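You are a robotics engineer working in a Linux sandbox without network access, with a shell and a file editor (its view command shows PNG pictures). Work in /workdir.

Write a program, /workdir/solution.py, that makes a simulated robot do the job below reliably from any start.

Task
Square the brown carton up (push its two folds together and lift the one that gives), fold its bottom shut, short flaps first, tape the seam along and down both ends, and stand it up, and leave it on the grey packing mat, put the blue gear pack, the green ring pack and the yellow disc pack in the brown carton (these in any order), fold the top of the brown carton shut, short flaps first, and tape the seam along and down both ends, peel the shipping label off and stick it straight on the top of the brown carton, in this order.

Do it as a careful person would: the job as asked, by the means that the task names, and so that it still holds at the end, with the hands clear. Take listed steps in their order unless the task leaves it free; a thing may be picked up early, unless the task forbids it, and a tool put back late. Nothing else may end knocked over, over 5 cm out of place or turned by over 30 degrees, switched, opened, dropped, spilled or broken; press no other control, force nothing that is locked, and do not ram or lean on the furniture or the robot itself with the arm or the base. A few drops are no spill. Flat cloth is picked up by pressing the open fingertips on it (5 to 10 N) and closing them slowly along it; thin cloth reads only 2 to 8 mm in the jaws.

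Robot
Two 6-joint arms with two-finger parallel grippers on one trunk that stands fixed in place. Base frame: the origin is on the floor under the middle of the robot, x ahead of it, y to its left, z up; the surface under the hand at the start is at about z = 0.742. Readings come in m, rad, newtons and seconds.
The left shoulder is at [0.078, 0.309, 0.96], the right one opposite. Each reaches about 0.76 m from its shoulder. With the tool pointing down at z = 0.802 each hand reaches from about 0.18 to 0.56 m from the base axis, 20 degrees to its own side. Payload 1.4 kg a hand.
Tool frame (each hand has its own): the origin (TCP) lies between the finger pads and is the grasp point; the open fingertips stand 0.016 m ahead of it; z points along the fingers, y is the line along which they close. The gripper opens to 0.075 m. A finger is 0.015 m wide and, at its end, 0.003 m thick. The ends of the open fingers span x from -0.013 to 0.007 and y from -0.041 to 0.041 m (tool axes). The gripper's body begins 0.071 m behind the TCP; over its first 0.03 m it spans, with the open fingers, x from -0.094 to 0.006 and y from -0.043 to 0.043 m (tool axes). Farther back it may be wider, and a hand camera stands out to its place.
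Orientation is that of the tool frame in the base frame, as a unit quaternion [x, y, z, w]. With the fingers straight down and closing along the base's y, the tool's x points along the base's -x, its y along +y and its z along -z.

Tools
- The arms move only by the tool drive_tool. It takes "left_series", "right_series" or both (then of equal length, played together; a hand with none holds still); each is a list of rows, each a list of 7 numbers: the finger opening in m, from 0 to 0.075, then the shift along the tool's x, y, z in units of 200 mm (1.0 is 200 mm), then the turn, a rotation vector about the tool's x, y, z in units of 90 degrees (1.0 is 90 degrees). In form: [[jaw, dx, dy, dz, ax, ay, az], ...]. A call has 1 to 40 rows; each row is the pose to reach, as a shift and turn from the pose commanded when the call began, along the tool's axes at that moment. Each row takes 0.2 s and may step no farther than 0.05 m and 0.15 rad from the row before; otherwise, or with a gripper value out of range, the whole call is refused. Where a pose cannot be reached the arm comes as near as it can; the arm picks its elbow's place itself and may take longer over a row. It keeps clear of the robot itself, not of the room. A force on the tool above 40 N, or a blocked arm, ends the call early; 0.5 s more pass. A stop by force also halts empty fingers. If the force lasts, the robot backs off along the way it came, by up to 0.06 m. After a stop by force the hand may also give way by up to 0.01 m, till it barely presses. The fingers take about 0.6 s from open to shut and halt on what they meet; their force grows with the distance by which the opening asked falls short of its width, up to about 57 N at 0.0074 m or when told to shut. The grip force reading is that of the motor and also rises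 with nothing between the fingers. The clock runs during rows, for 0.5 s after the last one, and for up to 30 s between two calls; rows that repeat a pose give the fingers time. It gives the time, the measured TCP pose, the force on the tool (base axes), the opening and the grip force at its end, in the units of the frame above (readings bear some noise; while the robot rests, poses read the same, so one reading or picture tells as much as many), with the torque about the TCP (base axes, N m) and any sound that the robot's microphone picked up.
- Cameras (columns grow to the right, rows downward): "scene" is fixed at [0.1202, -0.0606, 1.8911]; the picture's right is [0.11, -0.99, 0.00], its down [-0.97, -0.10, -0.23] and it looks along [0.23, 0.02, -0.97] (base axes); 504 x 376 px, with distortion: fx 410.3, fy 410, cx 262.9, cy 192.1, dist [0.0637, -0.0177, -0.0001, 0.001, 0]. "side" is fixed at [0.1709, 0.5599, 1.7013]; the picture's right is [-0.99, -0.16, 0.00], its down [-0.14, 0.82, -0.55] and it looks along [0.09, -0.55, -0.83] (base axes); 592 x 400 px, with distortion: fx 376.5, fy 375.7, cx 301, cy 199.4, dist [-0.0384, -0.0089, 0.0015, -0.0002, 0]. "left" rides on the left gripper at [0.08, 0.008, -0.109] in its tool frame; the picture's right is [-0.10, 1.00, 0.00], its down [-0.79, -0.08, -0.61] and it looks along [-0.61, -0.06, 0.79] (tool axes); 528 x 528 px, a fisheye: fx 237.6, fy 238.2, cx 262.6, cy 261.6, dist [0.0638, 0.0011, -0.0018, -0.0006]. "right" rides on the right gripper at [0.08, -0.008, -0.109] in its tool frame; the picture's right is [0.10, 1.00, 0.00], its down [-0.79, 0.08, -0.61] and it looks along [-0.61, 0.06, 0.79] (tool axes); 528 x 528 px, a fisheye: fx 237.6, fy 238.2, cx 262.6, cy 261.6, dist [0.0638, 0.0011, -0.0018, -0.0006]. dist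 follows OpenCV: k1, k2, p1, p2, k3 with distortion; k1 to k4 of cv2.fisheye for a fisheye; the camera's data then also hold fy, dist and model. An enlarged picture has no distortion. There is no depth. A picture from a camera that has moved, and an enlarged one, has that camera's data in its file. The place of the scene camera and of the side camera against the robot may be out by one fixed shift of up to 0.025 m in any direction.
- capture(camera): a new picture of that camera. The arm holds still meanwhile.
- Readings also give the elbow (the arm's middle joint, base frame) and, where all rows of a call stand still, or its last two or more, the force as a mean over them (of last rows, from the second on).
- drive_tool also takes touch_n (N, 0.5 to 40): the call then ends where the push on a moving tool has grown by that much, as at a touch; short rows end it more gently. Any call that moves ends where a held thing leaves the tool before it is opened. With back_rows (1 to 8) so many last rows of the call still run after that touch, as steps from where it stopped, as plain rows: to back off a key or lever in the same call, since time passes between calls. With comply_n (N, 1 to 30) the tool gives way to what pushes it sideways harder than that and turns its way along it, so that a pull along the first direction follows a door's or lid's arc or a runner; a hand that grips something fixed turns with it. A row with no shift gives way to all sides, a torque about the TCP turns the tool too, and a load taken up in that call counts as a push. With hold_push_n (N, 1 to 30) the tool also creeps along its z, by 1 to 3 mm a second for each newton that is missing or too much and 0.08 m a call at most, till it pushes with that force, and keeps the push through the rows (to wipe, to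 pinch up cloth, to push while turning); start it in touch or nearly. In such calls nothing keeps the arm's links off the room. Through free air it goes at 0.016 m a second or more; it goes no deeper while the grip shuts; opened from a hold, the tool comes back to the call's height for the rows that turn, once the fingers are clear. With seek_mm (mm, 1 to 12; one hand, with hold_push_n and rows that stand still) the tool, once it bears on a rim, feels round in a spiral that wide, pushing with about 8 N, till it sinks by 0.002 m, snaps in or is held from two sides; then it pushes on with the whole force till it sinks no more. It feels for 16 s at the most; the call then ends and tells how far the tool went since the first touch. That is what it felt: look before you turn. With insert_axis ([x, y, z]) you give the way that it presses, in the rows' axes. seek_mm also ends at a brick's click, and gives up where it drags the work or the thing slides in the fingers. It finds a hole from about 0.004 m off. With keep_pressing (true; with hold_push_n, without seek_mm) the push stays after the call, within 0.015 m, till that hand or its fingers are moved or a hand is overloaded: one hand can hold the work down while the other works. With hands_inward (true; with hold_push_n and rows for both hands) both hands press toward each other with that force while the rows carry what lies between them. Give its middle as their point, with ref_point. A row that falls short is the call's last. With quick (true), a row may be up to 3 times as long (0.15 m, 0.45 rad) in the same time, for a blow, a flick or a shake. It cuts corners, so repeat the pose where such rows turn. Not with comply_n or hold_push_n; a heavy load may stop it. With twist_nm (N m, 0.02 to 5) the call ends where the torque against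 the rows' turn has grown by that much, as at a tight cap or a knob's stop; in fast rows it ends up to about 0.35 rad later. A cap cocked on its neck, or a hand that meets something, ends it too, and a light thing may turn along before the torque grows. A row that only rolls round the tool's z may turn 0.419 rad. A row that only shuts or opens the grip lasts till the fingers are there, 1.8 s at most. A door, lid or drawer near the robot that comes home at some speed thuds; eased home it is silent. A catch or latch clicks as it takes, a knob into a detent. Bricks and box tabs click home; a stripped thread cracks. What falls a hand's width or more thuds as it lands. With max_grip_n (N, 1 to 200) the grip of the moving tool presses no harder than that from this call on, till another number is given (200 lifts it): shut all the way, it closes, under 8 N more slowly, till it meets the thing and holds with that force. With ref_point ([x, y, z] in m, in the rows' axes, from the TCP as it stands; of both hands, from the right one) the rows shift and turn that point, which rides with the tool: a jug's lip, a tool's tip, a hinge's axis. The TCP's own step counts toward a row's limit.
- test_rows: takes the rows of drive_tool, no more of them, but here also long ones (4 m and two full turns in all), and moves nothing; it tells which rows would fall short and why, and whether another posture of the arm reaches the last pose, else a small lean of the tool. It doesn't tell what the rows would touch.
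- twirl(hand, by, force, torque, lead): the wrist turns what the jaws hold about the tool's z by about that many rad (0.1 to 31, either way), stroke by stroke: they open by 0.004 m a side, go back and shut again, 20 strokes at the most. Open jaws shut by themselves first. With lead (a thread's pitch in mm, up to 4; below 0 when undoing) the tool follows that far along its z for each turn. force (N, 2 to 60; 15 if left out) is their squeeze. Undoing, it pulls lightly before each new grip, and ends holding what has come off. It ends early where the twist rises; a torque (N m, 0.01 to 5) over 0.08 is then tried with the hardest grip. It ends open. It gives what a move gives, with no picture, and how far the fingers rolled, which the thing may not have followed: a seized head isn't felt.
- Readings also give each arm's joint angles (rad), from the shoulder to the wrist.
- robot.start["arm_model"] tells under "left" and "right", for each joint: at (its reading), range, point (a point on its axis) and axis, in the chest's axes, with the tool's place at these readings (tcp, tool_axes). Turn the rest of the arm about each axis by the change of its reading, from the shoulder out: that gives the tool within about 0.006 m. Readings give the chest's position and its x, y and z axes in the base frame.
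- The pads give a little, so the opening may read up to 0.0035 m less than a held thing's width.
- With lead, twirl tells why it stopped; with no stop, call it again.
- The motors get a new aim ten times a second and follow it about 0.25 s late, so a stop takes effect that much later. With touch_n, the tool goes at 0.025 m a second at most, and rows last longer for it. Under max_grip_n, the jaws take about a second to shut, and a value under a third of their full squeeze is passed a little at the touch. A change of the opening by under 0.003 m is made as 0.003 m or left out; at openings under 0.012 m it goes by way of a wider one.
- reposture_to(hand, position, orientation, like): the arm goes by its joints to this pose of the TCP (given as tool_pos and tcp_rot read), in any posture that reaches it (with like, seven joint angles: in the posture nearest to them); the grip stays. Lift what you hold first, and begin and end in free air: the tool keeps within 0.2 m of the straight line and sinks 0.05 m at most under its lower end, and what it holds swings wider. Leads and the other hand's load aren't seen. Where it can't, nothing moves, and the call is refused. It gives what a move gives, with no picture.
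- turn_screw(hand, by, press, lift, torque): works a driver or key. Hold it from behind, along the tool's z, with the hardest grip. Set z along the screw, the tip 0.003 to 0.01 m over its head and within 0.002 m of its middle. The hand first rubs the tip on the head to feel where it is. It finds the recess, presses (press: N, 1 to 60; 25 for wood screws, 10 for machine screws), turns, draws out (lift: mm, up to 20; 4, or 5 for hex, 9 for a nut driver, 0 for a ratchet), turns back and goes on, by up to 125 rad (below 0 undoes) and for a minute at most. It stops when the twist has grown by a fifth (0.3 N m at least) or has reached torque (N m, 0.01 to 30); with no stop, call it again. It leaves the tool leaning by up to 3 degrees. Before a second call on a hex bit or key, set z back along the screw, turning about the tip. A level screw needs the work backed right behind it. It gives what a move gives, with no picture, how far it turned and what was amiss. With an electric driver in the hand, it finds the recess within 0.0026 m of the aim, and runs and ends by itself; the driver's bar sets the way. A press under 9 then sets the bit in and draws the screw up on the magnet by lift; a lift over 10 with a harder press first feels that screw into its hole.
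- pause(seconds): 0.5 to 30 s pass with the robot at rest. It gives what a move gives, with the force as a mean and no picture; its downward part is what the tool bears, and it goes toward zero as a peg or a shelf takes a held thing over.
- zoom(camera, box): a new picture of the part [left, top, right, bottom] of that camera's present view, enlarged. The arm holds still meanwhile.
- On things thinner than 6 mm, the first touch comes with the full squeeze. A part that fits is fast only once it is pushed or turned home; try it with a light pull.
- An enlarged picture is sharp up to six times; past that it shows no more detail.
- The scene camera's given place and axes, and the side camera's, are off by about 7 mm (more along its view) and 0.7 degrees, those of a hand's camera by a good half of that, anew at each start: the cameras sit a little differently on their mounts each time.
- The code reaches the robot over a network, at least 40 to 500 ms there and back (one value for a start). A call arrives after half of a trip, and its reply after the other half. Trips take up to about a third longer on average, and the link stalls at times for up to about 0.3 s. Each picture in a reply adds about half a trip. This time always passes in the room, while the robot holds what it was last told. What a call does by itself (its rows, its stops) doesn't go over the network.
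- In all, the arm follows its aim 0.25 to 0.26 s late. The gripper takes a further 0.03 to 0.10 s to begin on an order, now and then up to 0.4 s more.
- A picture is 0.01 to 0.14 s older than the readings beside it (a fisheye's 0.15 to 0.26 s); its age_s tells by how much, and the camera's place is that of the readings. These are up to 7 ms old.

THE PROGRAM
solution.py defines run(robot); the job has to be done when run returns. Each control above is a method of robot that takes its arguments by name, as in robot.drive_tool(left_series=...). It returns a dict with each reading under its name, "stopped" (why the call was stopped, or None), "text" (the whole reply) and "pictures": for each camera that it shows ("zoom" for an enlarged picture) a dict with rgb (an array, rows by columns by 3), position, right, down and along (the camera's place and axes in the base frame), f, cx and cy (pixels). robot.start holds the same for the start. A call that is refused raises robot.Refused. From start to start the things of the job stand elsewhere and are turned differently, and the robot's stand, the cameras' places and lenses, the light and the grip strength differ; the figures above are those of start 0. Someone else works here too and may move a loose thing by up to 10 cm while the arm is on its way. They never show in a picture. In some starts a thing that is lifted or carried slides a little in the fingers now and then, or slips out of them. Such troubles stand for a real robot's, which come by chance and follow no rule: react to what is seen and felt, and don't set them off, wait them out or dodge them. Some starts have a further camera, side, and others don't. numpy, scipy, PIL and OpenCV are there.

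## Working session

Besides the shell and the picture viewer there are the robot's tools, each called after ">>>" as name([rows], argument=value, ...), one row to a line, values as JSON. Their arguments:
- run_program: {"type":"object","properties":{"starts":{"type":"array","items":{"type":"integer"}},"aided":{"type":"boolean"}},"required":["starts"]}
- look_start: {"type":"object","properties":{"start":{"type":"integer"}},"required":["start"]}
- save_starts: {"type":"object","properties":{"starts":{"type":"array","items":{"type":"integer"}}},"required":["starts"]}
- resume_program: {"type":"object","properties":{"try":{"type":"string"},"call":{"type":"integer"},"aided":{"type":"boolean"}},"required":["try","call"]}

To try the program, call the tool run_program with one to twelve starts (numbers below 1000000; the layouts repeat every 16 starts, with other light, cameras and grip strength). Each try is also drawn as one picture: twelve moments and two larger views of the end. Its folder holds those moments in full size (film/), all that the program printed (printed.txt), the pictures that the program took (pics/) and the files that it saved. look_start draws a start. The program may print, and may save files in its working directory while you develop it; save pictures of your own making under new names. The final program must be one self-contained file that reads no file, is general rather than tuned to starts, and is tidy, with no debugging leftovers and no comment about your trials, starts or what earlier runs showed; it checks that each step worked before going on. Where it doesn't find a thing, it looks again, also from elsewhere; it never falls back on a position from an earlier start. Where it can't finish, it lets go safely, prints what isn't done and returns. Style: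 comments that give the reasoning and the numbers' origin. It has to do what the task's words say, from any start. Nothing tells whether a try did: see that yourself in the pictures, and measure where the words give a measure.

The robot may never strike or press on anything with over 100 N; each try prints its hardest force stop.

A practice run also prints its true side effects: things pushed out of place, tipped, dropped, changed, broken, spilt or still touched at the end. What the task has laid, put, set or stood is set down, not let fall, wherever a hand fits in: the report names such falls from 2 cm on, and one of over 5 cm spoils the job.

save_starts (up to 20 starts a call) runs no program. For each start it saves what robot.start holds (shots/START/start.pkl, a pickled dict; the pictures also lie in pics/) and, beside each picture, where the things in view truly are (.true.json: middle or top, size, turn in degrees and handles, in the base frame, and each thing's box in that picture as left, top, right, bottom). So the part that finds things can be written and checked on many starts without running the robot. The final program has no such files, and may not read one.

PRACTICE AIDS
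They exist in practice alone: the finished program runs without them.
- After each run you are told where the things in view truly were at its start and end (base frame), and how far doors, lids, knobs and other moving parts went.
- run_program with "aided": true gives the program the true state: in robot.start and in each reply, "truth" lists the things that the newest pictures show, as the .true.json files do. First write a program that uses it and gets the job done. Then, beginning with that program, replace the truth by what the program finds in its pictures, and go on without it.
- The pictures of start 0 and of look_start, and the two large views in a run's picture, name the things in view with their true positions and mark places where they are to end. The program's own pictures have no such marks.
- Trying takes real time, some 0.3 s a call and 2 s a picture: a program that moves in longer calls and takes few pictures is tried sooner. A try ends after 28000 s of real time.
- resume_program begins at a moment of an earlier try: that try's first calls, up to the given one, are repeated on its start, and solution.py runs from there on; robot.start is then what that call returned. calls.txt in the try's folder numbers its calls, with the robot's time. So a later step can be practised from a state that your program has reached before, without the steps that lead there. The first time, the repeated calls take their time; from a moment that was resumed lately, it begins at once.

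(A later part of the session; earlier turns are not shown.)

```bash
cd /workdir; cat prog/p4_things.py
```

```text
# ---------------------------------------------------------------------------------------------------------
# The things of the job, as sets of boxes that are fitted to the pictures
# ---------------------------------------------------------------------------------------------------------
def cast(eye, points, frames, halves):
    """Where the rays from the eye through the points enter each box: 1 is at the point, inf is a miss."""
    turned = np.swapaxes(axes(frames), -1, -2).astype(np.float32)
    start = turned @ (eye - place(frames))[..., None].astype(np.float32)
    pace = 1 / (turned @ (points - eye).T.astype(np.float32) + 1e-9)
    middle, reach = -start * pace, halves[:, :, None].astype(np.float32) * np.abs(pace)
    enter, leave = (middle - reach).max(-2), (middle + reach).min(-2)
    return np.where((enter < leave) & (enter > 0), enter, np.float32(np.inf))


def box_edges(halves, spacing):
    """Points along the edges of boxes: the box's number, the place, the direction, and both faces' normals."""
    rows = []
    for part, half in enumerate(halves):
        for k, i, j in itertools.product(range(3), (-1, 1), (-1, 1)):
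            along, one, two = np.roll(np.eye(3), -k, 0) * vec(1, i, j)[:, None]
            count = int(2 * half[k] / spacing)
            rows += [np.r_[part, (one + two + along * u) * half, along, one, two]
                     for u in (np.arange(count) + 0.5) / max(count, 1) * 2 - 1]
    rows = np.array(rows)
    return (rows[:, 0].astype(int), *np.split(rows[:, 1:], 4, 1))


class Thing:
    """A rigid thing. `parts` are its boxes: colour, pose in the thing's frame, half sizes. `unseen` are more
    boxes, which count only for keeping clear; `spheres` stand for it while it is carried."""

    def __init__(self, name, parts, rest_z, spacing=0.006, unseen=(), mass=0, spheres=None):
        self.name, self.rest_z, self.unseen, self.mass, self.spheres = name, rest_z, unseen, mass, spheres
        self.colours, self.local, self.halves = (np.array(column) for column in zip(*parts))
        self.edges = box_edges(self.halves, spacing)
        self.pose, self.form = None, np.zeros(0)        # `form` holds the angles of what can move in it
        self.share = 0                                  # of its outline that fitted at the last look
        self.doubt = None

    def layout(self, form):
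        return self.local

    def frames(self, x):
        """The poses of its boxes, for a twist from where it is thought to be, followed by a form."""
        return nudged(self.pose, x[..., :6])[..., None, :, :] @ self.layout(x[..., 6:])

    def boxes(self):
        return list(zip(self.pose @ self.layout(self.form), self.halves)) + [
            (self.pose @ frame, half) for frame, half in self.unseen]

    def corners(self):
        signs = np.array(list(itertools.product((-1, 1), repeat=3)))
        return np.vstack([carry(frame, signs * half) for frame, half in self.boxes()])

    def outline(self, view, frames):
        """The visible edges beyond which the camera sees the room, another colour or something well behind."""
        part, local, along, one, two = self.edges
        eye, R = place(view.frame), axes(frames)[part]
        points, first, second = (np.einsum("nij,nj->ni", R, v) for v in (local, one, two))
        points += place(frames)[part]
        rim = ((eye - points) * first).sum(1) * ((eye - points) * second).sum(1) < 0
        part, local, along, one, two, points, first, second = (
            column[rim] for column in (*self.edges, points, first, second))
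        inside, outside = (cast(eye, points + way * (first + second), frames, self.halves) for way in (-5e-4, 5e-4))
        distance = norm(points - eye)
        alone = np.isinf(outside.min(0)) | (self.colours[outside.argmin(0)] != self.colours[part])
        keep = ((1 - inside.min(0)) * distance < 0.004) & (alone | ((outside.min(0) - 1) * distance > 0.015))
        colours, alone = self.colours[part[keep]], alone[keep]

        def accept(log_inside, log_outside):
            good = np.zeros(log_inside.shape[:-1], bool)
            for colour in set(colours):
                mine = colours == colour
                good[mine] = view.coloured(log_inside[mine], colour, pale=True) & ~(
                    alone[mine, None] & view.coloured(log_outside[mine], colour))
            return good

        return part[keep], local[keep], along[keep], (one + two)[keep], accept

    def likeness(self, views, spread, rng):
        """A score for guesses: the rays through the thing that show its colour, less those that don't."""
        corners = self.corners()
        points = rng.uniform(corners.min(0) - spread - 0.015, corners.max(0) + spread + 0.015, (300, 3))
        shown = [np.array([view.shows(points, colour) for colour in self.colours]) for view in views]
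        rays = np.arange(len(points))
        most = max(sum((s[0] > 0).sum() for s in shown), 20)

        def score(guesses):
            total = 0
            for view, colours in zip(views, shown):
                depth = cast(place(view.frame), points, self.frames(guesses), self.halves)
                total = total + (colours[depth.argmin(-2), rays] * np.isfinite(depth.min(-2))).sum(-1)
            return total / most

        return lambda guesses: np.concatenate([score(g) for g in np.array_split(guesses, len(guesses) // 100 + 1)])

    def fit(self, views, sd, counts=(), reaches=(6, 4, 3, 2), pivot=None):
        """Corrects pose and form, which may be off by about `sd` (a twist about its origin or a `pivot`, then the
        form's angles). With `counts` a rough search by its colour comes first."""
        x = mean = np.r_[np.zeros(6), self.form]
        modes = np.diag(sd)
        modes[3:6, :3] = 0 if pivot is None else np.cross(modes[3:6, 3:6], place(self.pose) - pivot)
        cov, rng = modes.T @ modes, np.random.default_rng(0)
        if counts:
            x = search(self.likeness(views, 1.5 * sd[:3], rng), mean, cov, counts, rng)
        x, cov, self.share = refine(views, self.frames, self.outline, x, mean, cov, reaches)
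        self.pose, self.form, self.doubt = nudged(self.pose, x[:6]), x[6:], np.sqrt(np.diag(cov))
        return self.share

    def spot(self, views, mat):
        """Where on the table most pictures show its colour, at about the height of its middle."""
        points = carry(mat, np.moveaxis(np.mgrid[-0.2:0.3:0.008, -0.56:0.6:0.008, 0:1], 0, -1)[:, :, 0])
        points[..., 2] = self.rest_z
        votes = np.array([view.shows(points, self.colours[0]) for view in views])
        agreed = np.where(votes > 0, votes, 2 * votes).sum(0) / (np.abs(votes).sum(0) + 1)
        size = np.sort(self.halves[0])[1] / 0.008
        agreed = ndimage.gaussian_filter(np.maximum(agreed, 0), 0.7 * max(size, 2))
        return points[np.unravel_index(agreed.argmax(), agreed.shape)], agreed.max()


def on_table(shift, yaw):
    """The doubt of a pose on the table; its height and tilt are known but for errors of the cameras."""
    return np.r_[shift, shift, 0.0015, np.radians([0.5, 0.5, yaw])]


def nearest_views(views, point, count):
    return sorted((view for view in views if view.sees(point)), key=lambda v: norm(place(v.frame) - point))[:count]


# Sizes of the packs, the gun and the feeder were measured in pictures.
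PACK_SIZES = {"blue": vec(0.092, 0.048, 0.028), "green": vec(0.094, 0.048, 0.03), "yellow": vec(0.05, 0.05, 0.028)}
PACK_MASSES = {"blue": 0.35, "green": 0.3, "yellow": 0.2}       # weighed in the hand, like the gun
# The gun's frame: x from the handle to the head, y away from the roller's side, z along the roll's axis.
ROLL, ROLLER, HANDLE = vec(0.0368, 0.009, 0.001), vec(0.1415, -0.0505, 0), vec(-0.087, -0.018, 0)
# The feeder's frame: the label sticks out toward -y.
LABEL_HALF, LABEL_PLACE = vec(0.036, 0.023, 0.0003), vec(0, -0.06, 0.038)


def new_pack(colour):
    size = PACK_SIZES[colour]
    end = (size[0] - size[1]) / 2 * X
    return Thing(colour + " pack", [(colour, np.eye(4), size / 2)], TABLE_Z + size[2] / 2, 0.004,
                 mass=PACK_MASSES[colour], spheres=beads(-end, end, 3, 0.028))


def new_gun():
    roll = [("orange", pose(ROLL, turn(Z, angle)), vec(0.053, 0.0106, 0.024)) for angle in np.arange(8) * 22.5]
    spheres = np.vstack([np.c_[ROLL + turn(Z, np.arange(6) * 60) @ X * 0.028, np.full(6, 0.029)],
                         beads(HANDLE - X * 0.055, HANDLE + X * 0.055, 5, 0.017),
                         *(beads(ROLLER + Z * z, vec(0.1, -0.025, z), 3, 0.015) for z in (-0.016, 0.016))])
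    return Thing("gun", roll + [("red", pose(HANDLE), vec(0.064, 0.0095, 0.0155))], TABLE_Z + 0.029,
                 unseen=[(pose((0.12, -0.04, 0)), vec(0.033, 0.023, 0.029))], mass=0.38, spheres=spheres)


def new_feeder():
    parts = [("dark", np.eye(4), vec(0.06, 0.059, 0.0375)), ("white", pose(LABEL_PLACE), LABEL_HALF)]
    return Thing("feeder", parts, TABLE_Z + 0.0375, 0.004)


# The carton, measured in pictures: length and width between its creases, thickness, and the flaps' length.
# The long flaps' creases lie 4 mm farther out than those of the short ones.
LENGTH, WIDTH, THICK, FLAP = 0.22, 0.15, 0.0035, 0.075
LONG_CREASE, SHORT_CREASE = 0.0505, 0.0466
FORM = "shear", "front", "right", "back", "left"


class Carton(Thing):
    """Its frame has x along its length and z toward the end that is being worked on. That end points up when
    the carton stands, and toward the flat pose's -y when it lies. The form holds the angle between its walls
    (90 when square), then the fold of the four flaps of that end and of the far end (0 open, 90 shut), in the
    order front (-y), right (+x), back, left."""

    def __init__(self):
        lengths, creases = (LENGTH, WIDTH) * 2, (LONG_CREASE, SHORT_CREASE) * 2
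        walls = [vec(length, THICK, 2 * crease) / 2 for length, crease in zip(lengths, creases)]
        flaps = [vec(length - 0.007, THICK, FLAP) / 2 for length in lengths]
        super().__init__("carton", [("card", np.eye(4), half) for half in walls + flaps + flaps], MAT_Z, 0.008)
        self.form, self.standing = np.r_[2.0, np.zeros(8)], False

    def layout(self, form):
        shear, none = form[..., 0], 0 * form[..., 0]
        side = np.stack([cosd(shear), sind(shear), none], -1) * WIDTH / 2
        # A lying carton rests on its front wall, so its middle sinks as it shears.
        middle = np.stack([none, (sind(shear) - 1) * WIDTH / 2 * (not self.standing), none], -1)
        walls = np.stack([pose(middle + offset, turn(Z, angle)) for offset, angle in (
            (-side, none), (X * LENGTH / 2, shear), (side, none + 180), (-X * LENGTH / 2, shear + 180))], -3)
        walls = walls @ pose(-Y * THICK / 2)
        creases = np.outer((LONG_CREASE, SHORT_CREASE) * 2, Z)
        near = walls @ pose(creases, turn(X, -form[..., 1:5])) @ pose(Z * FLAP / 2)
        far = walls @ pose(-creases, turn(X, form[..., 5:9])) @ pose(-Z * FLAP / 2)
        return np.concatenate([walls, near, far], -3)

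    def posed(self, pose=None, **angles):
        """A copy that stands otherwise; `angles` may name shear, front, right, back and left."""
        other = copy.copy(self)
        other.pose = self.pose if pose is None else pose
        other.form = np.array([angles.get(name, now) for name, now in itertools.zip_longest(FORM, self.form)])
        return other

    def crease(self, flap):
        """The frame of a flap's crease, by name: x along it, y into the carton, z along the open flap."""
        side = FORM.index(flap) - 1
        return self.pose @ self.layout(self.form)[side] @ pose(Z * self.halves[side, 2])

    def angle(self, name):
        return self.form[FORM.index(name)]

    def scan(self, views, flap):
        """Tries every angle of a flap and keeps the one at which most edges show where they should."""
        def support(angle):
            frames = self.pose @ self.layout(self.posed(**{flap: angle}).form)
            return sum((found[0] == part).sum() - 0.5 * (sought == part).sum() for found, sought in (
                match(view, self.outline, frames, 2) for view in views))

        part, angles = 3 + FORM.index(flap), np.arange(-20, 125 if flap in ("left", "right") else 96, 2.5)
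        supports = ndimage.gaussian_filter1d([support(angle) for angle in angles], 0.5)
        note('   scan', flap, fmt(supports - np.median(supports), 1), level=4)  #dev
        self.form = self.posed(**{flap: angles[supports.argmax()]}).form

    def lay(self, x, y, yaw, standing):
        """Thinks of it as resting on the mat there."""
        self.standing = standing
        height = LONG_CREASE + (THICK / 2 if self.form[5] > 45 else FLAP) if standing else WIDTH / 2 + THICK
        self.pose = flat_pose(x, y, yaw, MAT_Z + height) @ pose(0 * Z, turn(X, 0 if standing else 90))

    @property
    def yaw(self):
        return heading(self.pose[:3, 0])

    @property
    def foot(self):
        """The flat pose on the mat under its middle."""
        return flat_pose(*place(self.pose)[:2], self.yaw, MAT_Z)


def find_anywhere(thing, views, mat, good=0.55):
    """Finds a thing that rests on the table, wherever and however it is turned. Its colour tells about where
    it is; the likeliest turns are then fitted one by one, till the share `good` of its outline fits."""
    point, agreed = thing.spot(views, mat)
    near = nearest_views(views, point, 4)
    thing.share = 0
    if agreed < 0.1 or not near:
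        return 0
    if isinstance(thing, Carton):
        thing.lay(*point[:2], 0, thing.standing)
    else:
        thing.pose = pose(point)
    rng, size, start = np.random.default_rng(0), np.ptp(thing.corners(), axis=0).max(), (thing.pose, thing.form)
    guesses = np.tile(np.r_[np.zeros(6), thing.form], (8, 120, 1))
    guesses[..., 5] = (np.arange(8)[:, None] + rng.random((8, 120))) * math.pi / 4
    guesses[..., :3] = rng.normal(0, 0.008 + 0.1 * size, (8, 120, 3)) * (1, 1, 0) - spin(
        Z, guesses[..., 5]) @ (place(thing.local[0]) * (1, 1, 0))
    scores = thing.likeness(near, size * vec(0.3, 0.3, 0), rng)(np.vstack(guesses)).reshape(8, -1)
    fits = []
    for sector in np.argsort(-scores.max(1)):
        thing.pose, thing.form = nudged(start[0], guesses[sector, scores[sector].argmax(), :6]), start[1]
        thing.fit(near, np.r_[on_table(0.015, 12), np.full(len(thing.form), 0.5)], (300, 120, 120))
        fits.append((thing.share, thing.pose, thing.form))
        if thing.share > good:
            break
    thing.share, thing.pose, thing.form = max(fits, key=lambda fit: fit[0])
    return thing.share


def face_flat_right(carton, views):
    """A flat carton's outline is the same after a half turn, but the dark slots between its upper flaps lie off
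    its middle, toward the left fold."""
    darkness = []
    for way in (1, -1):
        lines = np.array([[(way * (WIDTH - LENGTH) / 2 + x, side * y, 0.011) for x in np.arange(-6, 7) * 0.002]
                          for side in (-1, 1) for y in np.arange(0.06, 0.12, 0.01)])
        points = carry(carton.foot, lines)
        dips = [(np.median(log, -1) - log.min(-1))[view.sees(points).all(-1)]
                for view in views for log in [view.sample(view.log[..., 1], view.project(points))]]
        darkness.append(np.concatenate(dips + [[0]]).mean())
    note('   slots', fmt(darkness, 1, 2), level=2)  #dev
    if darkness[1] > darkness[0]:
        carton.lay(*place(carton.pose)[:2], carton.yaw + 180, False)
        carton.fit(views, np.r_[on_table(0.004, 2), np.full(9, 0.5)])


def look_from(rig, arm, points, distance=(0.22, 0.42), elevation=(35, 80), avoid=()):
    """Takes the hand by a short way to where its camera shows the points and much of the mat's outline, and
    takes a picture. It keeps away from the places of the views `avoid`."""
    for farther in (0, 0.08, 0.2):
        tools, share = viewpoints(rig, arm, points, np.add(distance, farther), np.subtract(elevation, (50 * farther, 0)))
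        if len(tools) > 3:
            break
    else:
        raise Mishap(f"the {arm.name} camera finds no place to look from")
    way = norm((arm.joints(tools)[0] - arm.joints(arm.aim)[0]) * (1, 1, 1, 0.6, 0.6, 0.4))
    merit = 4 * share + in_sight(arm, tools, carry(rig.mat, MAT_POINTS[::6])) - 0.5 * way
    for view in avoid:
        merit -= np.exp(-(norm(carry(tools, camera_place(arm.name)) - place(view.frame)) / 0.15) ** 2)
    rig.travel(arm, tools[merit.argmax()])
    return take_view(rig, arm)


def see(rig, thing, arms, shift=0.008, yaw=4, form=(), scan=()):
    """Looks at a thing with the cameras of these arms and corrects its pose, which may be off by about so much
    (m, degrees), and its form. If it doesn't fit there, it is sought farther off, at last all over the table.
    The flaps named in `scan` may have any angle."""
    size, views = np.ptp(thing.corners(), axis=0).max(), []
    for arm in arms:
        views.append(look_from(rig, arm, thing.corners(), (0.12 + 0.35 * size, 0.22 + 0.7 * size), avoid=views))
    before, fits = (thing.pose, thing.form), []
    for effort in range(4):
        thing.pose, thing.form = before
        if effort < 2:
            sd = np.r_[on_table(shift + 0.035 * effort, yaw + 10 * effort), form]
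            thing.fit(views, sd, (1000, 400, 400, 400)[:4 * effort], (10, 7, 5, 3, 2))
        else:
            for arm in rig.arms:
                around = carry(rig.mat, MAT_POINTS[::4] - 0.25 * MIRROR[arm.name] * Y)
                views.append(look_from(rig, arm, around, (0.3, 0.55), avoid=views))
            if find_anywhere(thing, views, rig.mat):
                views = [look_from(rig, arm, thing.corners(), avoid=views) for arm in arms]
                thing.fit(views, np.r_[on_table(0.005, 3), form])
        for flap in scan:
            thing.scan(views, flap)
        if scan:
            thing.fit(views, np.r_[on_table(0.003, 2), np.full(9, 2)], reaches=(3, 2))
        fits.append((thing.share, thing.pose, thing.form))
        thing.share, thing.pose, thing.form = max(fits, key=lambda fit: fit[0])
        if thing.share > (0.66, 0.55, 0.5, 0.45)[effort]:       # a true fit gives 0.7 or more as a rule
            report(rig, thing, views, before)  #dev
            return views
    thing.pose, thing.form = before
    raise Mishap(f"the {thing.name} is not to be seen")


def confirm(rig, arm, thing):
    """A last look from where the hand waits, since someone may have moved the thing meanwhile. Gives the small
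    correction by which the hand's way has to be moved."""
    view, before = take_view(rig, arm), (thing.pose, thing.form)
    thing.fit([view], np.r_[on_table(0.004, 2), np.full(len(thing.form), 1)], reaches=(12, 8, 5, 3))
    report(rig, thing, [view], before)  #dev
    if thing.share < 0.25 or norm(place(thing.pose) - place(before[0])) > 0.012:
        thing.pose, thing.form = before
        raise Mishap(f"the {thing.name} is no longer where it was")
    return thing.pose @ inverse(before[0])


# ---------------------------------------------------------------------------------------------------------
# Picking up and setting down
# ---------------------------------------------------------------------------------------------------------
def hovering(T, height=0.06):
    return shifted(T, height * Z)


def pick_up(rig, arm, thing, grip, opening, width, squeeze=200):
    """Takes a thing at the tool pose `grip`, where it is `width` thick, and lifts it a little."""
    arm.point = TIP
    rig.travel(arm, hovering(grip), opening)
    grip = confirm(rig, arm, thing) @ grip
    rig.settle(arm, hovering(grip, 0.035), 0.002)
    rig.settle(arm, grip, 0.002, step=0.012)
    rig.set_jaw(arm, 0, max_grip_n=squeeze)
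    if abs(arm.gap - width) > 0.006:
        rig.set_jaw(arm, opening)
        rig.move({arm: hovering(grip)})
        raise Mishap(f"the {thing.name} wasn't caught")
    rig.things.remove(thing)
    arm.held, arm.load = thing, inverse(arm.pose) @ thing.pose
    rig.move({arm: hovering(grip, 0.04)}, step=0.012, rest=1)
    see_held(rig, arm)


def see_held(rig, arm):
    """Corrects how the load sits in the hand: it sinks round the fingers' pads and may slide between them."""
    thing, view = arm.held, take_view(rig, arm)
    view.frame, thing.pose = view.mount, arm.load
    before = arm.load, thing.form  #dev
    thing.fit([view], np.r_[0.004, 0.002, 0.002, np.radians([0.5, 4, 1])], reaches=(24, 16, 10, 6, 4, 3), pivot=0 * Z)
    report(rig, thing, [view], before)  #dev
    if thing.share > 0.3:
        arm.load = thing.pose
    thing.pose = arm.pose @ arm.load


def set_down(rig, arm, goal, opening):
    """Lowers the load from just above its goal till it rests there, and draws the hand up."""
    thing, arm.point = arm.held, place(arm.load)
    T = goal @ inverse(arm.load)
    rig.settle(arm, hovering(T, 0.012), 0.002, step=0.012)
    rig.move({arm: shifted(arm.aim, -0.013 * Z)}, step=0.004)
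    arm.held = None
    rig.things.append(thing)
    rig.move({arm: arm.aim}, least=2, rest=1)
    thing.pose = flat_pose(*place(arm.pose @ arm.load)[:2], heading((arm.pose @ arm.load)[:3, 0]), place(goal)[2])
    rig.set_jaw(arm, opening)
    rig.move({arm: hovering(arm.aim)}, step=0.015)
```

```bash
cd /workdir; cat prog/p5_carton.py prog/p6_flaps.py
```

```text
# ---------------------------------------------------------------------------------------------------------
# Handling the carton
# ---------------------------------------------------------------------------------------------------------
def see_carton(rig, carton, shift=0.008, yaw=4, shear=3, scan=()):
    return see(rig, carton, rig.arms, shift, yaw, np.r_[shear, np.full(8, 2)], scan)


def slide_flat(rig, carton, goal):
    """Takes the flat carton between two fingertips, by its folds or its flaps' edges, and slides it toward the
    goal, turning it by 40 degrees at most. Pressed on from above, it would stick to the mat."""
    by = np.clip(wrap(heading(goal[:3, 0]) - carton.yaw), -40, 40)
    quarters = round((carton.yaw + by / 2 + 90) / 90)
    rightward, forward = (turn(Z, -90 * quarters) @ v for v in (X, Y))
    half = LONG_CREASE + FLAP if quarters % 2 else (LENGTH + WIDTH) / 2
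    flanks = np.array([(x, y, -1) for x in (0, -1) for y in (-0.47, 0.47)]).T      # the shut fingers' edges

    def grip(arm, feet, offset):
        inward = -MIRROR[arm.name] * rightward
        spot = offset * forward - half * inward
        spot[2] = 0.002 if spot[0] < -0.1 else 0.0055       # the right part of the flat stands 5 mm off the mat
        track = np.vstack([carry(feet[0], spot - 0.016 * inward + [0.035 * Z, 0 * Z]), carry(feet, spot)])
        normals = axes(feet) @ inward

        def make(azimuth, tilt, roll):
            R = attitude(heading(track[4] - ARM_BASE[arm.name]) + azimuth, tilt, roll)
            points = leading(R, normals[2])
            rise = rise_of(R, points)
            # The tip has to meet the low edge with its very end, or with a flank that doesn't hang over it.
            square = ((normals[::4] @ R @ flanks / (R @ flanks)[:, 2:]).max((1, 2)) < 0.3) & (rise < 0.0045)
            return only(square, holding(track + rise[:, None, None] * Z, R[:, None], points[:, None])), points

        return *rig.plan(arm, "slide the carton", make, [(-110, 0, 110), (5, 30, 55), (-180, 180)],
                         dict.fromkeys((0, 1, 4, 6), {}), gap=0, but=["carton"], beside=FAR_AWAY), normals

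    def plan(option):
        end = flat_pose(*place(goal)[:2] + (0, option[0]), carton.yaw + by, MAT_Z)
        feet = blend(carton.foot, end, np.linspace(0, 1, 5)[:, None])
        return {arm: grip(arm, feet, option[1]) for arm in rig.arms}, end

    grips, end = first_of(plan, list(itertools.product((0, -0.025, 0.025), (0, -0.045, 0.045, -0.09, 0.09))))
    for arm, (way, arm.point, normals) in grips.items():
        rig.travel(arm, way[0], 0)
        rig.settle(arm, way[1], step=0.012)
    rig.move({arm: shifted(way[2], 0.003 * normals[0]) for arm, (way, _, normals) in grips.items()}, step=0.005)
    rig.move({arm: way[2:] for arm, (way, _, normals) in grips.items()},
             {arm: 3 * normals for arm, (way, _, normals) in grips.items()}, step=0.01, least=3, rest=2)
    note('   lag', *(fmt(arm.where() - carry(arm.aim, arm.point)) + fmt(arm.force, 1) for arm in grips), level=2)  #dev
    rig.move({arm: shifted(way[-1], np.array([0 * Z, -0.01 * normals[-1], 0.04 * Z - 0.01 * normals[-1]]))
              for arm, (way, _, normals) in grips.items()}, {arm: np.zeros((3, 3)) for arm in grips}, least=2)
    carton.lay(*place(end)[:2], carton.yaw + by, False)


def square_up(rig, carton):
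    """The lower long flap stands 4 mm proud of the short flap above it. The left fingertip pins that ledge
    while the right hand pushes the right fold in and lifts it. The creases spring back by about 50 degrees,
    so the walls are led on to their stop at 135."""
    left, right = rig.arms
    shear = carton.form[0]
    wall = carton.foot @ pose(-X * WIDTH / 2 * cosd(shear))     # under the middle of the front wall
    ledge = -SHORT_CREASE - FLAP
    swept = wall @ pose((-0.1, 0, 0.08)), vec(0.2, -ledge, 0.07)        # by the rising flaps

    def make_pin(along, azimuth, tilt, roll):
        # The tip slides in just over the lower flap, till it has pushed the edge of the upper one on by 3 mm.
        R = attitude(carton.yaw + azimuth, tilt, roll)
        points = leading(R, wall[:3, 1])
        spots = np.c_[along, 0 * along + ledge, 0.0045 + rise_of(R, points)]
        track = spots[:, None] + [(0, -0.018, 0.025), (0, -0.014, 0), (0, 0.003, 0)]
        return holding(carry(wall, track), R[:, None], points[:, None]), points

    pin, left.point = rig.plan(left, "pin the carton", make_pin,
                               [(-0.03, 0.015, 0.022), (45, 65, 85), (35, 50, 56), (-105, -90, -75)],
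                               {0: {}, 1: {}, 2: {"touched": [swept]}}, gap=0, but=["carton"], beside=FAR_AWAY)

    # The lower one of the open right fingers slips under the fold and follows the right wall round its crease.
    angles = np.linspace(max(shear - 10, 0), 138, 15)
    radius = WIDTH - 0.012 - 0.0002 * np.minimum(angles, 90)
    arc = np.c_[LENGTH / 2 + radius * cosd(angles), 0 * angles, 0.003 + radius * sind(angles)]
    arc = np.vstack([arc[0] + (0.04, 0, 0.025), arc[0] + X * 0.035, arc])
    # Each of the four creases resists with some 0.2 N m more once it has yielded.
    pushes = np.interp(angles, (20, 90), (0, 5))[:, None] * np.c_[-sind(angles), 0 * angles, cosd(angles)]

    def make_lift(across, azimuth, tilt, side):
        side = np.where(side > 0, 1, -1)
        lower = np.outer(side, Y) * (OPEN / 2 + 0.0015) + TIP
        R = attitude(carton.yaw + azimuth, tilt, 90 * side)
        return holding(carry(wall, across[:, None, None] * Y + arc), R[:, None], lower[:, None]), lower

    lift, right.point = rig.plan(right, "lift the fold", make_lift,
                                 [(-0.04, -0.025, 0.04), (110, 135, 160), (35, 45, 55), (-1, 1)],
                                 {0: {"but": ()}, 1: {}, 2: {}, 11: {}, 16: {}}, gap=OPEN, but=["carton"],
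                                 beside=left.spheres(left.joints(pin[2])[0], 0))
    rig.travel(right, lift[0], OPEN)
    rig.travel(left, pin[0], 0)
    rig.settle(left, pin[1], step=0.012)
    rig.shift(left, place(pin[2]) - place(pin[1]), step=0.004)
    rig.move({left: shifted(pin[2], -Z * 0.002)}, {left: 2 * wall[:3, 1] - 8 * Z}, least=4, rest=1)
    rig.settle(right, lift[1], step=0.012)
    pushes = pushes @ axes(wall).T
    rig.move({right: lift[2:7]}, {right: pushes[:5]}, step=0.005)
    rig.move({right: lift[7:]}, {right: pushes[5:]}, step=0.008, rest=6)
    watch(rig, right, left)  #dev
    back = [k for k in range(13, -1, -1) if angles[k] > 65]
    rig.move({right: lift[2:][back]}, {right: 0 * Z}, step=0.012)
    rig.move({left: [pin[2], pin[0]], right: [right.aim, shifted(right.aim, wall[:3, 0] * 0.03)]},
             {left: np.zeros((2, 3))}, least=2)
    carton.pose = shifted(carton.pose, wall[:3, 0] * WIDTH / 2 * (cosd(84) - cosd(shear)))
    carton.form = carton.posed(shear=84).form


def stand_up(rig, carton, goal):
    """The right hand pinches the upper long flap, carries the lying carton to the goal and swings it up onto its
    far end. The wrist can't make the whole quarter turn, so the hand begins ahead of the flap. In the air the
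    carton's weight bends that flap by some 11 degrees; it lands on its front edge and is tipped upright on that."""
    arm = rig.right
    edge = vec(0, -WIDTH / 2 - THICK, -LONG_CREASE - (THICK / 2 if carton.form[5] > 45 else FLAP))
    angles, lifts = vec(0, 15, 35, 55, 70, 70, 80, 90), vec(0, 0.02, 0.035, 0.035, 0.03, 0, 0, 0)
    edges = blend(carton.foot @ pose(-Y * edge[2]), goal @ pose(Y * edge[1]), vec(0, 0.05, 0.4, 0.8, 1, 1, 1, 1)[:, None])
    poses = edges @ pose(np.outer(lifts, Z), turn(X, 90 - angles)) @ pose(-edge)
    crease = vec(WIDTH / 2 * cosd(carton.form[0]), WIDTH / 2 + THICK / 2, LONG_CREASE)
    level = carton.pose @ pose(crease, turn(X, carton.form[3]))

    def make(along, height, swing, ahead, behind, side):
        grips = pose(np.c_[along, 0 * along, height], turn(Y, swing) @ turn(Z, (side > 0) * 180) @ DOWN)
        leads = (np.outer(ahead, (1, 0.8, 0.4, 0, 0, 0, 0, 0)) - np.outer(behind, (0, 0, 0, 0, 0, 0, 0.4, 1))
                 + (0, 3, 8, 12, 11, 8, 3, 0))
        ways = poses @ pose(crease, turn(X, -leads)) @ grips[:, None]
        first, back = pose(place(level @ grips), axes(ways[:, 0])), (FLAP + 0.026 - height)[:, None]
        return [np.concatenate([shifted(first, back * level[:3, 2])[:, None], first[:, None], ways,
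                                shifted(ways[:, -1], back * (Z - 0.5 * goal[:3, 1]))[:, None]], 1)]

    way, = rig.plan(arm, "stand the carton up", make,
                    [(-0.05, 0.01, 0.07), (0.03, 0.042, 0.055), (-25, 0, 45), (15, 22, 32), (0, 2, 14), (-1, 1)],
                    {0: {}, 1: {"but": ()}, 3: {}, 6: {}, 9: {}, 10: {}}, gap=0.06, but=["carton"], beside=FAR_AWAY)
    arm.point = 0 * Z
    rig.park(rig.left)
    rig.travel(arm, way[0], 0.06)
    rig.move({arm: way[1]}, step=0.012, rest=1)
    rig.set_jaw(arm, 0)
    if not 0.0005 < arm.gap < 0.007:
        rig.set_jaw(arm, 0.06)
        rig.move({arm: way[0]})
        raise Mishap("the flap wasn't caught")
    rig.move({arm: way[2:7]}, step=0.012, rest=2)
    watch(rig, arm)  #dev
    rig.move({arm: way[7:-1]}, step=0.008, rest=2)
    watch(rig, arm)  #dev
    rig.set_jaw(arm, 0.04)
    rig.move({arm: way[-1]})
    carton.lay(*place(goal)[:2], heading(goal[:3, 0]), True)


def carry_by_ends(rig, carton, goal, over=False):
    """Two fingertips squeeze the end walls, and the carton hangs between them as on an axle while they carry it to
    the goal. To turn it `over`, the axle lies under its centre of mass: tipped past its legs' edge and lifted, it
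    swings round by itself."""
    axle = carton.pose @ pose(Z * (-0.042 if over else 0.038))
    height = place(axle)[2] - MAT_Z
    lifted, landed = (0.145, LONG_CREASE + THICK / 2 + 0.042) if over else (height + 0.02, height)

    def grip(arm, frames):
        inward = -MIRROR[arm.name] * X
        walls = frames @ pose(-inward * (LENGTH / 2 + THICK))
        track = np.concatenate([walls[:1] @ pose(0.02 * Z - 0.03 * inward), walls, walls[-1:] @ pose(0.02 * Z - 0.03 * inward)])

        def make(azimuth, tilt, roll):
            R = attitude(heading(inward) + azimuth, tilt, roll)
            points = leading(R, inward)
            return track @ holding(0 * Z, R, points)[:, None], points

        checks = {k: {"touched": [(frames[np.clip(k - 1, 0, len(frames) - 1)], vec(LENGTH / 2 + THICK, 0.125, 0.125))]}
                  for k in (0, 1, -4 % len(track), -2 % len(track), -1 % len(track))}
        return *rig.plan(arm, "carry the carton", make, [(-55, 0, 55), (40, 55, 80), (-180, 180)], checks,
                         gap=0, but=["carton"], beside=FAR_AWAY), axes(walls) @ inward

    def plan(side):
        edge = vec(0, side * (WIDTH / 2 + THICK), -height)
        tipped = axle @ pose(edge - turn(X, -side * np.linspace(0, 45 * over, 4)) @ edge)
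        up = pose(np.r_[place(tipped[-1])[:2], MAT_Z + lifted], axes(axle))
        frames = np.array([*tipped, up, hovering(goal, lifted), hovering(goal, landed)])
        return {arm: grip(arm, frames) for arm in rig.arms}

    grips = first_of(plan, (-1, 1))

    def lead(part, squeeze, **options):
        rig.move({arm: way[1:-1][part] for arm, (way, _, _) in grips.items()},
                 {arm: squeeze * (inward[part] + 0.12 * Z) for arm, (_, _, inward) in grips.items()}, **options)

    for arm, (way, arm.point, inward) in grips.items():
        rig.travel(arm, way[0], 0)
        rig.settle(arm, shifted(way[1], -0.008 * inward[0]), 0.002, step=0.012)
    lead(0, 1, step=0.004)
    lead(0, 5, least=3, rest=2)
    lead(slice(1, 5), 5, step=0.01, least=2)
    swung(rig)  #dev
    lead(5, 5, step=0.01, rest=10)
    swung(rig)  #dev
    lead(6, 5, step=0.005, rest=2)
    swung(rig, 1)  #dev
    lead(6, 0, least=3)
    rig.move({arm: way[-1] for arm, (way, _, _) in grips.items()}, step=0.01)
    if over:
        carton.form = np.r_[180 - carton.form[0], carton.form[[7, 6, 5, 8, 3, 2, 1, 4]]]
    carton.lay(*place(goal)[:2], heading(goal[:3, 0]), True)


# ---------------------------------------------------------------------------------------------------------
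# Folding the flaps. A crease springs back to about 0.54 of the largest angle to which it was folded.
# ---------------------------------------------------------------------------------------------------------
# The four edges of the shut fingers: the corner of the tip where each begins, and its direction from there.
FINGER_CORNERS = np.array([(x, y, TIP[2]) for x in (0.005, -0.008) for y in (-0.003, 0.003)])
FINGER_EDGES = np.array([(x, y, -1) for x in (0.03, -0.85) for y in (-0.47, 0.47)])


class Fold:
    """The plan to fold a flap. An edge of the shut fingers, which slants up toward the carton's middle, is laid
    across the flap's free edge and pressed down; later the fingertip comes to lie on the flap's face. Short flaps
    go right down into the carton, so that they come to rest level. Long ones end on the short ones."""

    def __init__(self, rig, arm, carton, flap):
        self.arm, self.carton, self.flap, self.short = arm, carton, flap, flap in ("left", "right")
        self.end, torque = (163, 0.27) if self.short else (89, 0.42)    # N m, measured; alike at all angles
        self.angles = angles = np.linspace(min(carton.angle(flap), 80), self.end, 13 if self.short else 7)
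        crease, overhang = carton.crease(flap), 0.018
        rims = turn(X, -angles) @ (0, -THICK / 2, FLAP)

        def make(along, aside, roll, slant):
            R = turn(Y, aside) @ turn(Z, roll) @ DOWN
            edges = (FINGER_EDGES @ np.swapaxes(R, 1, 2))[..., 1:]
            lowest, rise = heading(edges).argmin(1), slant - heading(edges).min(1)
            extent = norm(edges)[np.arange(len(R)), lowest]
            leads = np.minimum(slant[:, None], 90 - angles)     # of the line from the fingertip to the flap's edge
            tips = rims + along[:, None, None] * X - overhang * turn(X, leads)[..., 1]
            way = crease @ holding(tips, (turn(X, rise) @ R)[:, None], FINGER_CORNERS[lowest, None])
            # On a long flap the push is kept steep, or an empty carton would slide or tip away from it.
            steep = leads if self.short else np.minimum(leads, np.clip(angles, 15, 26))
            levers = (FLAP - overhang * (leads < slant[:, None])) * sind(np.maximum(angles + steep, 28))
            pushes = -(axes(crease) @ turn(X, steep))[..., 2] * (torque / levers)[..., None]
            good = (extent > 0.65) & (heading(edges).max(1) + rise < 269 - self.end) & ((lowest < 2) != self.short)
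            return (only(good, np.concatenate([shifted(way[:, :1], 0.025 * Z), way], 1)), pushes,
                    FINGER_CORNERS[lowest] + FINGER_EDGES[lowest] * (0.6 * overhang / extent)[:, None])

        ranges = [(-0.04, 0, 0.04), (-25, 0, 25), (60, 90, 120), (24, 30, 45)]
        if not self.short:
            s = 1 if (flap == "front") == (arm is rig.left) else -1     # the way along the crease that it points
            ranges = [(-0.07, 0, 0.07), np.sort(vec(-35, -60, -80) * s), vec(-60, 0, 60) + 90 - 90 * s, (28, 30, 33)]
        checks = {k + 1: {"touched": carton.posed(**{flap: angles[max(k, 0)]}).boxes()}
                  for k in (-1, *range(0, len(angles), 2 + self.short))}
        self.way, self.pushes, self.point = rig.plan(arm, f"fold the {flap} flap", make, ranges, checks,
                                                     gap=0, but=["carton"], beside=FAR_AWAY, tip=0.045)

    def spheres(self):
        """Where the arm goes, but for what dips into the carton."""
        spheres = np.vstack(self.arm.spheres(self.arm.joints(self.way[1::3])[0], 0))
        return spheres[spheres[:, 2] > place(self.carton.crease(self.flap))[2]]

    def run(self, rig):
        arm, reached = self.arm, self.angles[0]
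        arm.point = self.point
        rig.travel(arm, self.way[0], 0)
        rig.settle(arm, shifted(self.way[1], 0.004 * Z), 0.002, step=0.01)
        for k in rig.follow(arm, self.way[1:], self.pushes, 0.006, friction=9 if self.short else 0.5):
            reached = self.angles[k]
        watch(rig, *rig.arms)  #dev
        rest = 0.54 * reached
        back = list(self.way[1:][(self.angles > rest - 20) & (self.angles <= reached)][::-1])
        rig.move({arm: back + [shifted(back[-1], 0.025 * Z)]}, {arm: np.zeros((len(back) + 1, 3))}, step=0.012)
        self.carton.form = self.carton.posed(**{self.flap: rest}).form
        if reached < self.angles[-2]:
            raise Mishap(f"the {self.flap} flap is caught")


def pinch(rig, arm, way):
    """Closes on a flap at the second pose of the way, from where the hand waits at the first."""
    arm.point, opening = 0 * Z, arm.jaw
    rig.move({arm: way[1]}, step=0.012, rest=1)
    rig.set_jaw(arm, 0)
    if not 0.0005 < arm.gap < 0.007:        # the card reads about 0.003
        rig.set_jaw(arm, opening)
        rig.move({arm: way[0]})
        raise Mishap("the flap wasn't caught")


def back_left_wall(rig, carton, fold):
    """The left fingertip stands against the left wall, across from where the folding one will end."""
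    arm, wall = rig.left, carton.crease("left")
    inward = wall[:3, 1]

    def make(along, depth, azimuth, tilt, roll):
        R = attitude(carton.yaw + azimuth, tilt, roll)
        points = leading(R, inward)
        touch = holding(carry(wall, np.c_[along, 0 * along - THICK / 2, -depth]), R, points)
        return np.stack([shifted(touch, -0.025 * inward), touch], 1), points

    middle = carry(inverse(wall), carry(fold.way[-1], fold.point))[0]
    way, arm.point = rig.plan(arm, "back the carton", make,
                              [middle + vec(-0.008, 0, 0.008), (0.035, 0.045, 0.06), (-50, 0, 50), (45, 65, 90), (-180, 180)],
                              {0: {}, 1: {}}, gap=0, touched=carton.boxes(), but=["carton"], beside=fold.spheres())
    rig.travel(arm, way[0], 0)
    rig.settle(arm, way[1], step=0.008)
    return way[0]


def steady_by_flap(rig, carton, fold):
    """The left hand pinches the end of the front flap, leans it out of the short flap's way and bears down on it."""
    arm, crease = rig.left, carton.crease("front")

    def make(along, height, tilt):
        grips = pose(np.c_[along, 0 * along, height], attitude(0, tilt))
        held = crease @ pose(0 * Z, turn(X, vec(-carton.angle("front"), 5))) @ grips[:, None]
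        clear = held @ pose(-Z * 0.06)
        return [np.concatenate([clear[:, :1], held, clear[:, 1:]], 1)]

    others = carton.boxes()[:4] + carton.boxes()[5:]
    way, = rig.plan(arm, "steady the carton", make, [(-0.095, -0.085, -0.03), (0.03, 0.045, 0.06), (20, 55, 85)],
                    {0: {"but": ()}, 1: {}}, gap=0.03, touched=others, tip=0, but=["carton"], beside=fold.spheres())
    rig.travel(arm, way[0], 0.03)
    pinch(rig, arm, way)
    rig.move({arm: way[2]}, {arm: -5 * Z}, least=4, rest=1)
    return way[3]


def fold_flap(rig, carton, flap, light):
    """The left hand can't reach down into the carton, so the right one folds both short flaps. These take an
    outward push in the end, from which a light carton would tip if the left hand didn't help."""
    arms = [rig.left, rig.right] if flap == "front" else [rig.right, rig.left] if flap == "back" else [rig.right]
    fold = first_of(lambda arm: Fold(rig, arm, carton, flap), arms)
    if not (light and fold.short):
        rig.park(rig.other(fold.arm))
        return fold.run(rig)
    rig.park(rig.right)
    clear = (back_left_wall if flap == "left" else steady_by_flap)(rig, carton, fold)
    fold.run(rig)
    if flap == "right":
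        rig.move({rig.left: rig.left.aim}, {rig.left: 0 * Z}, least=2)
        rig.set_jaw(rig.left, 0.03)
    rig.move({rig.left: clear})
```

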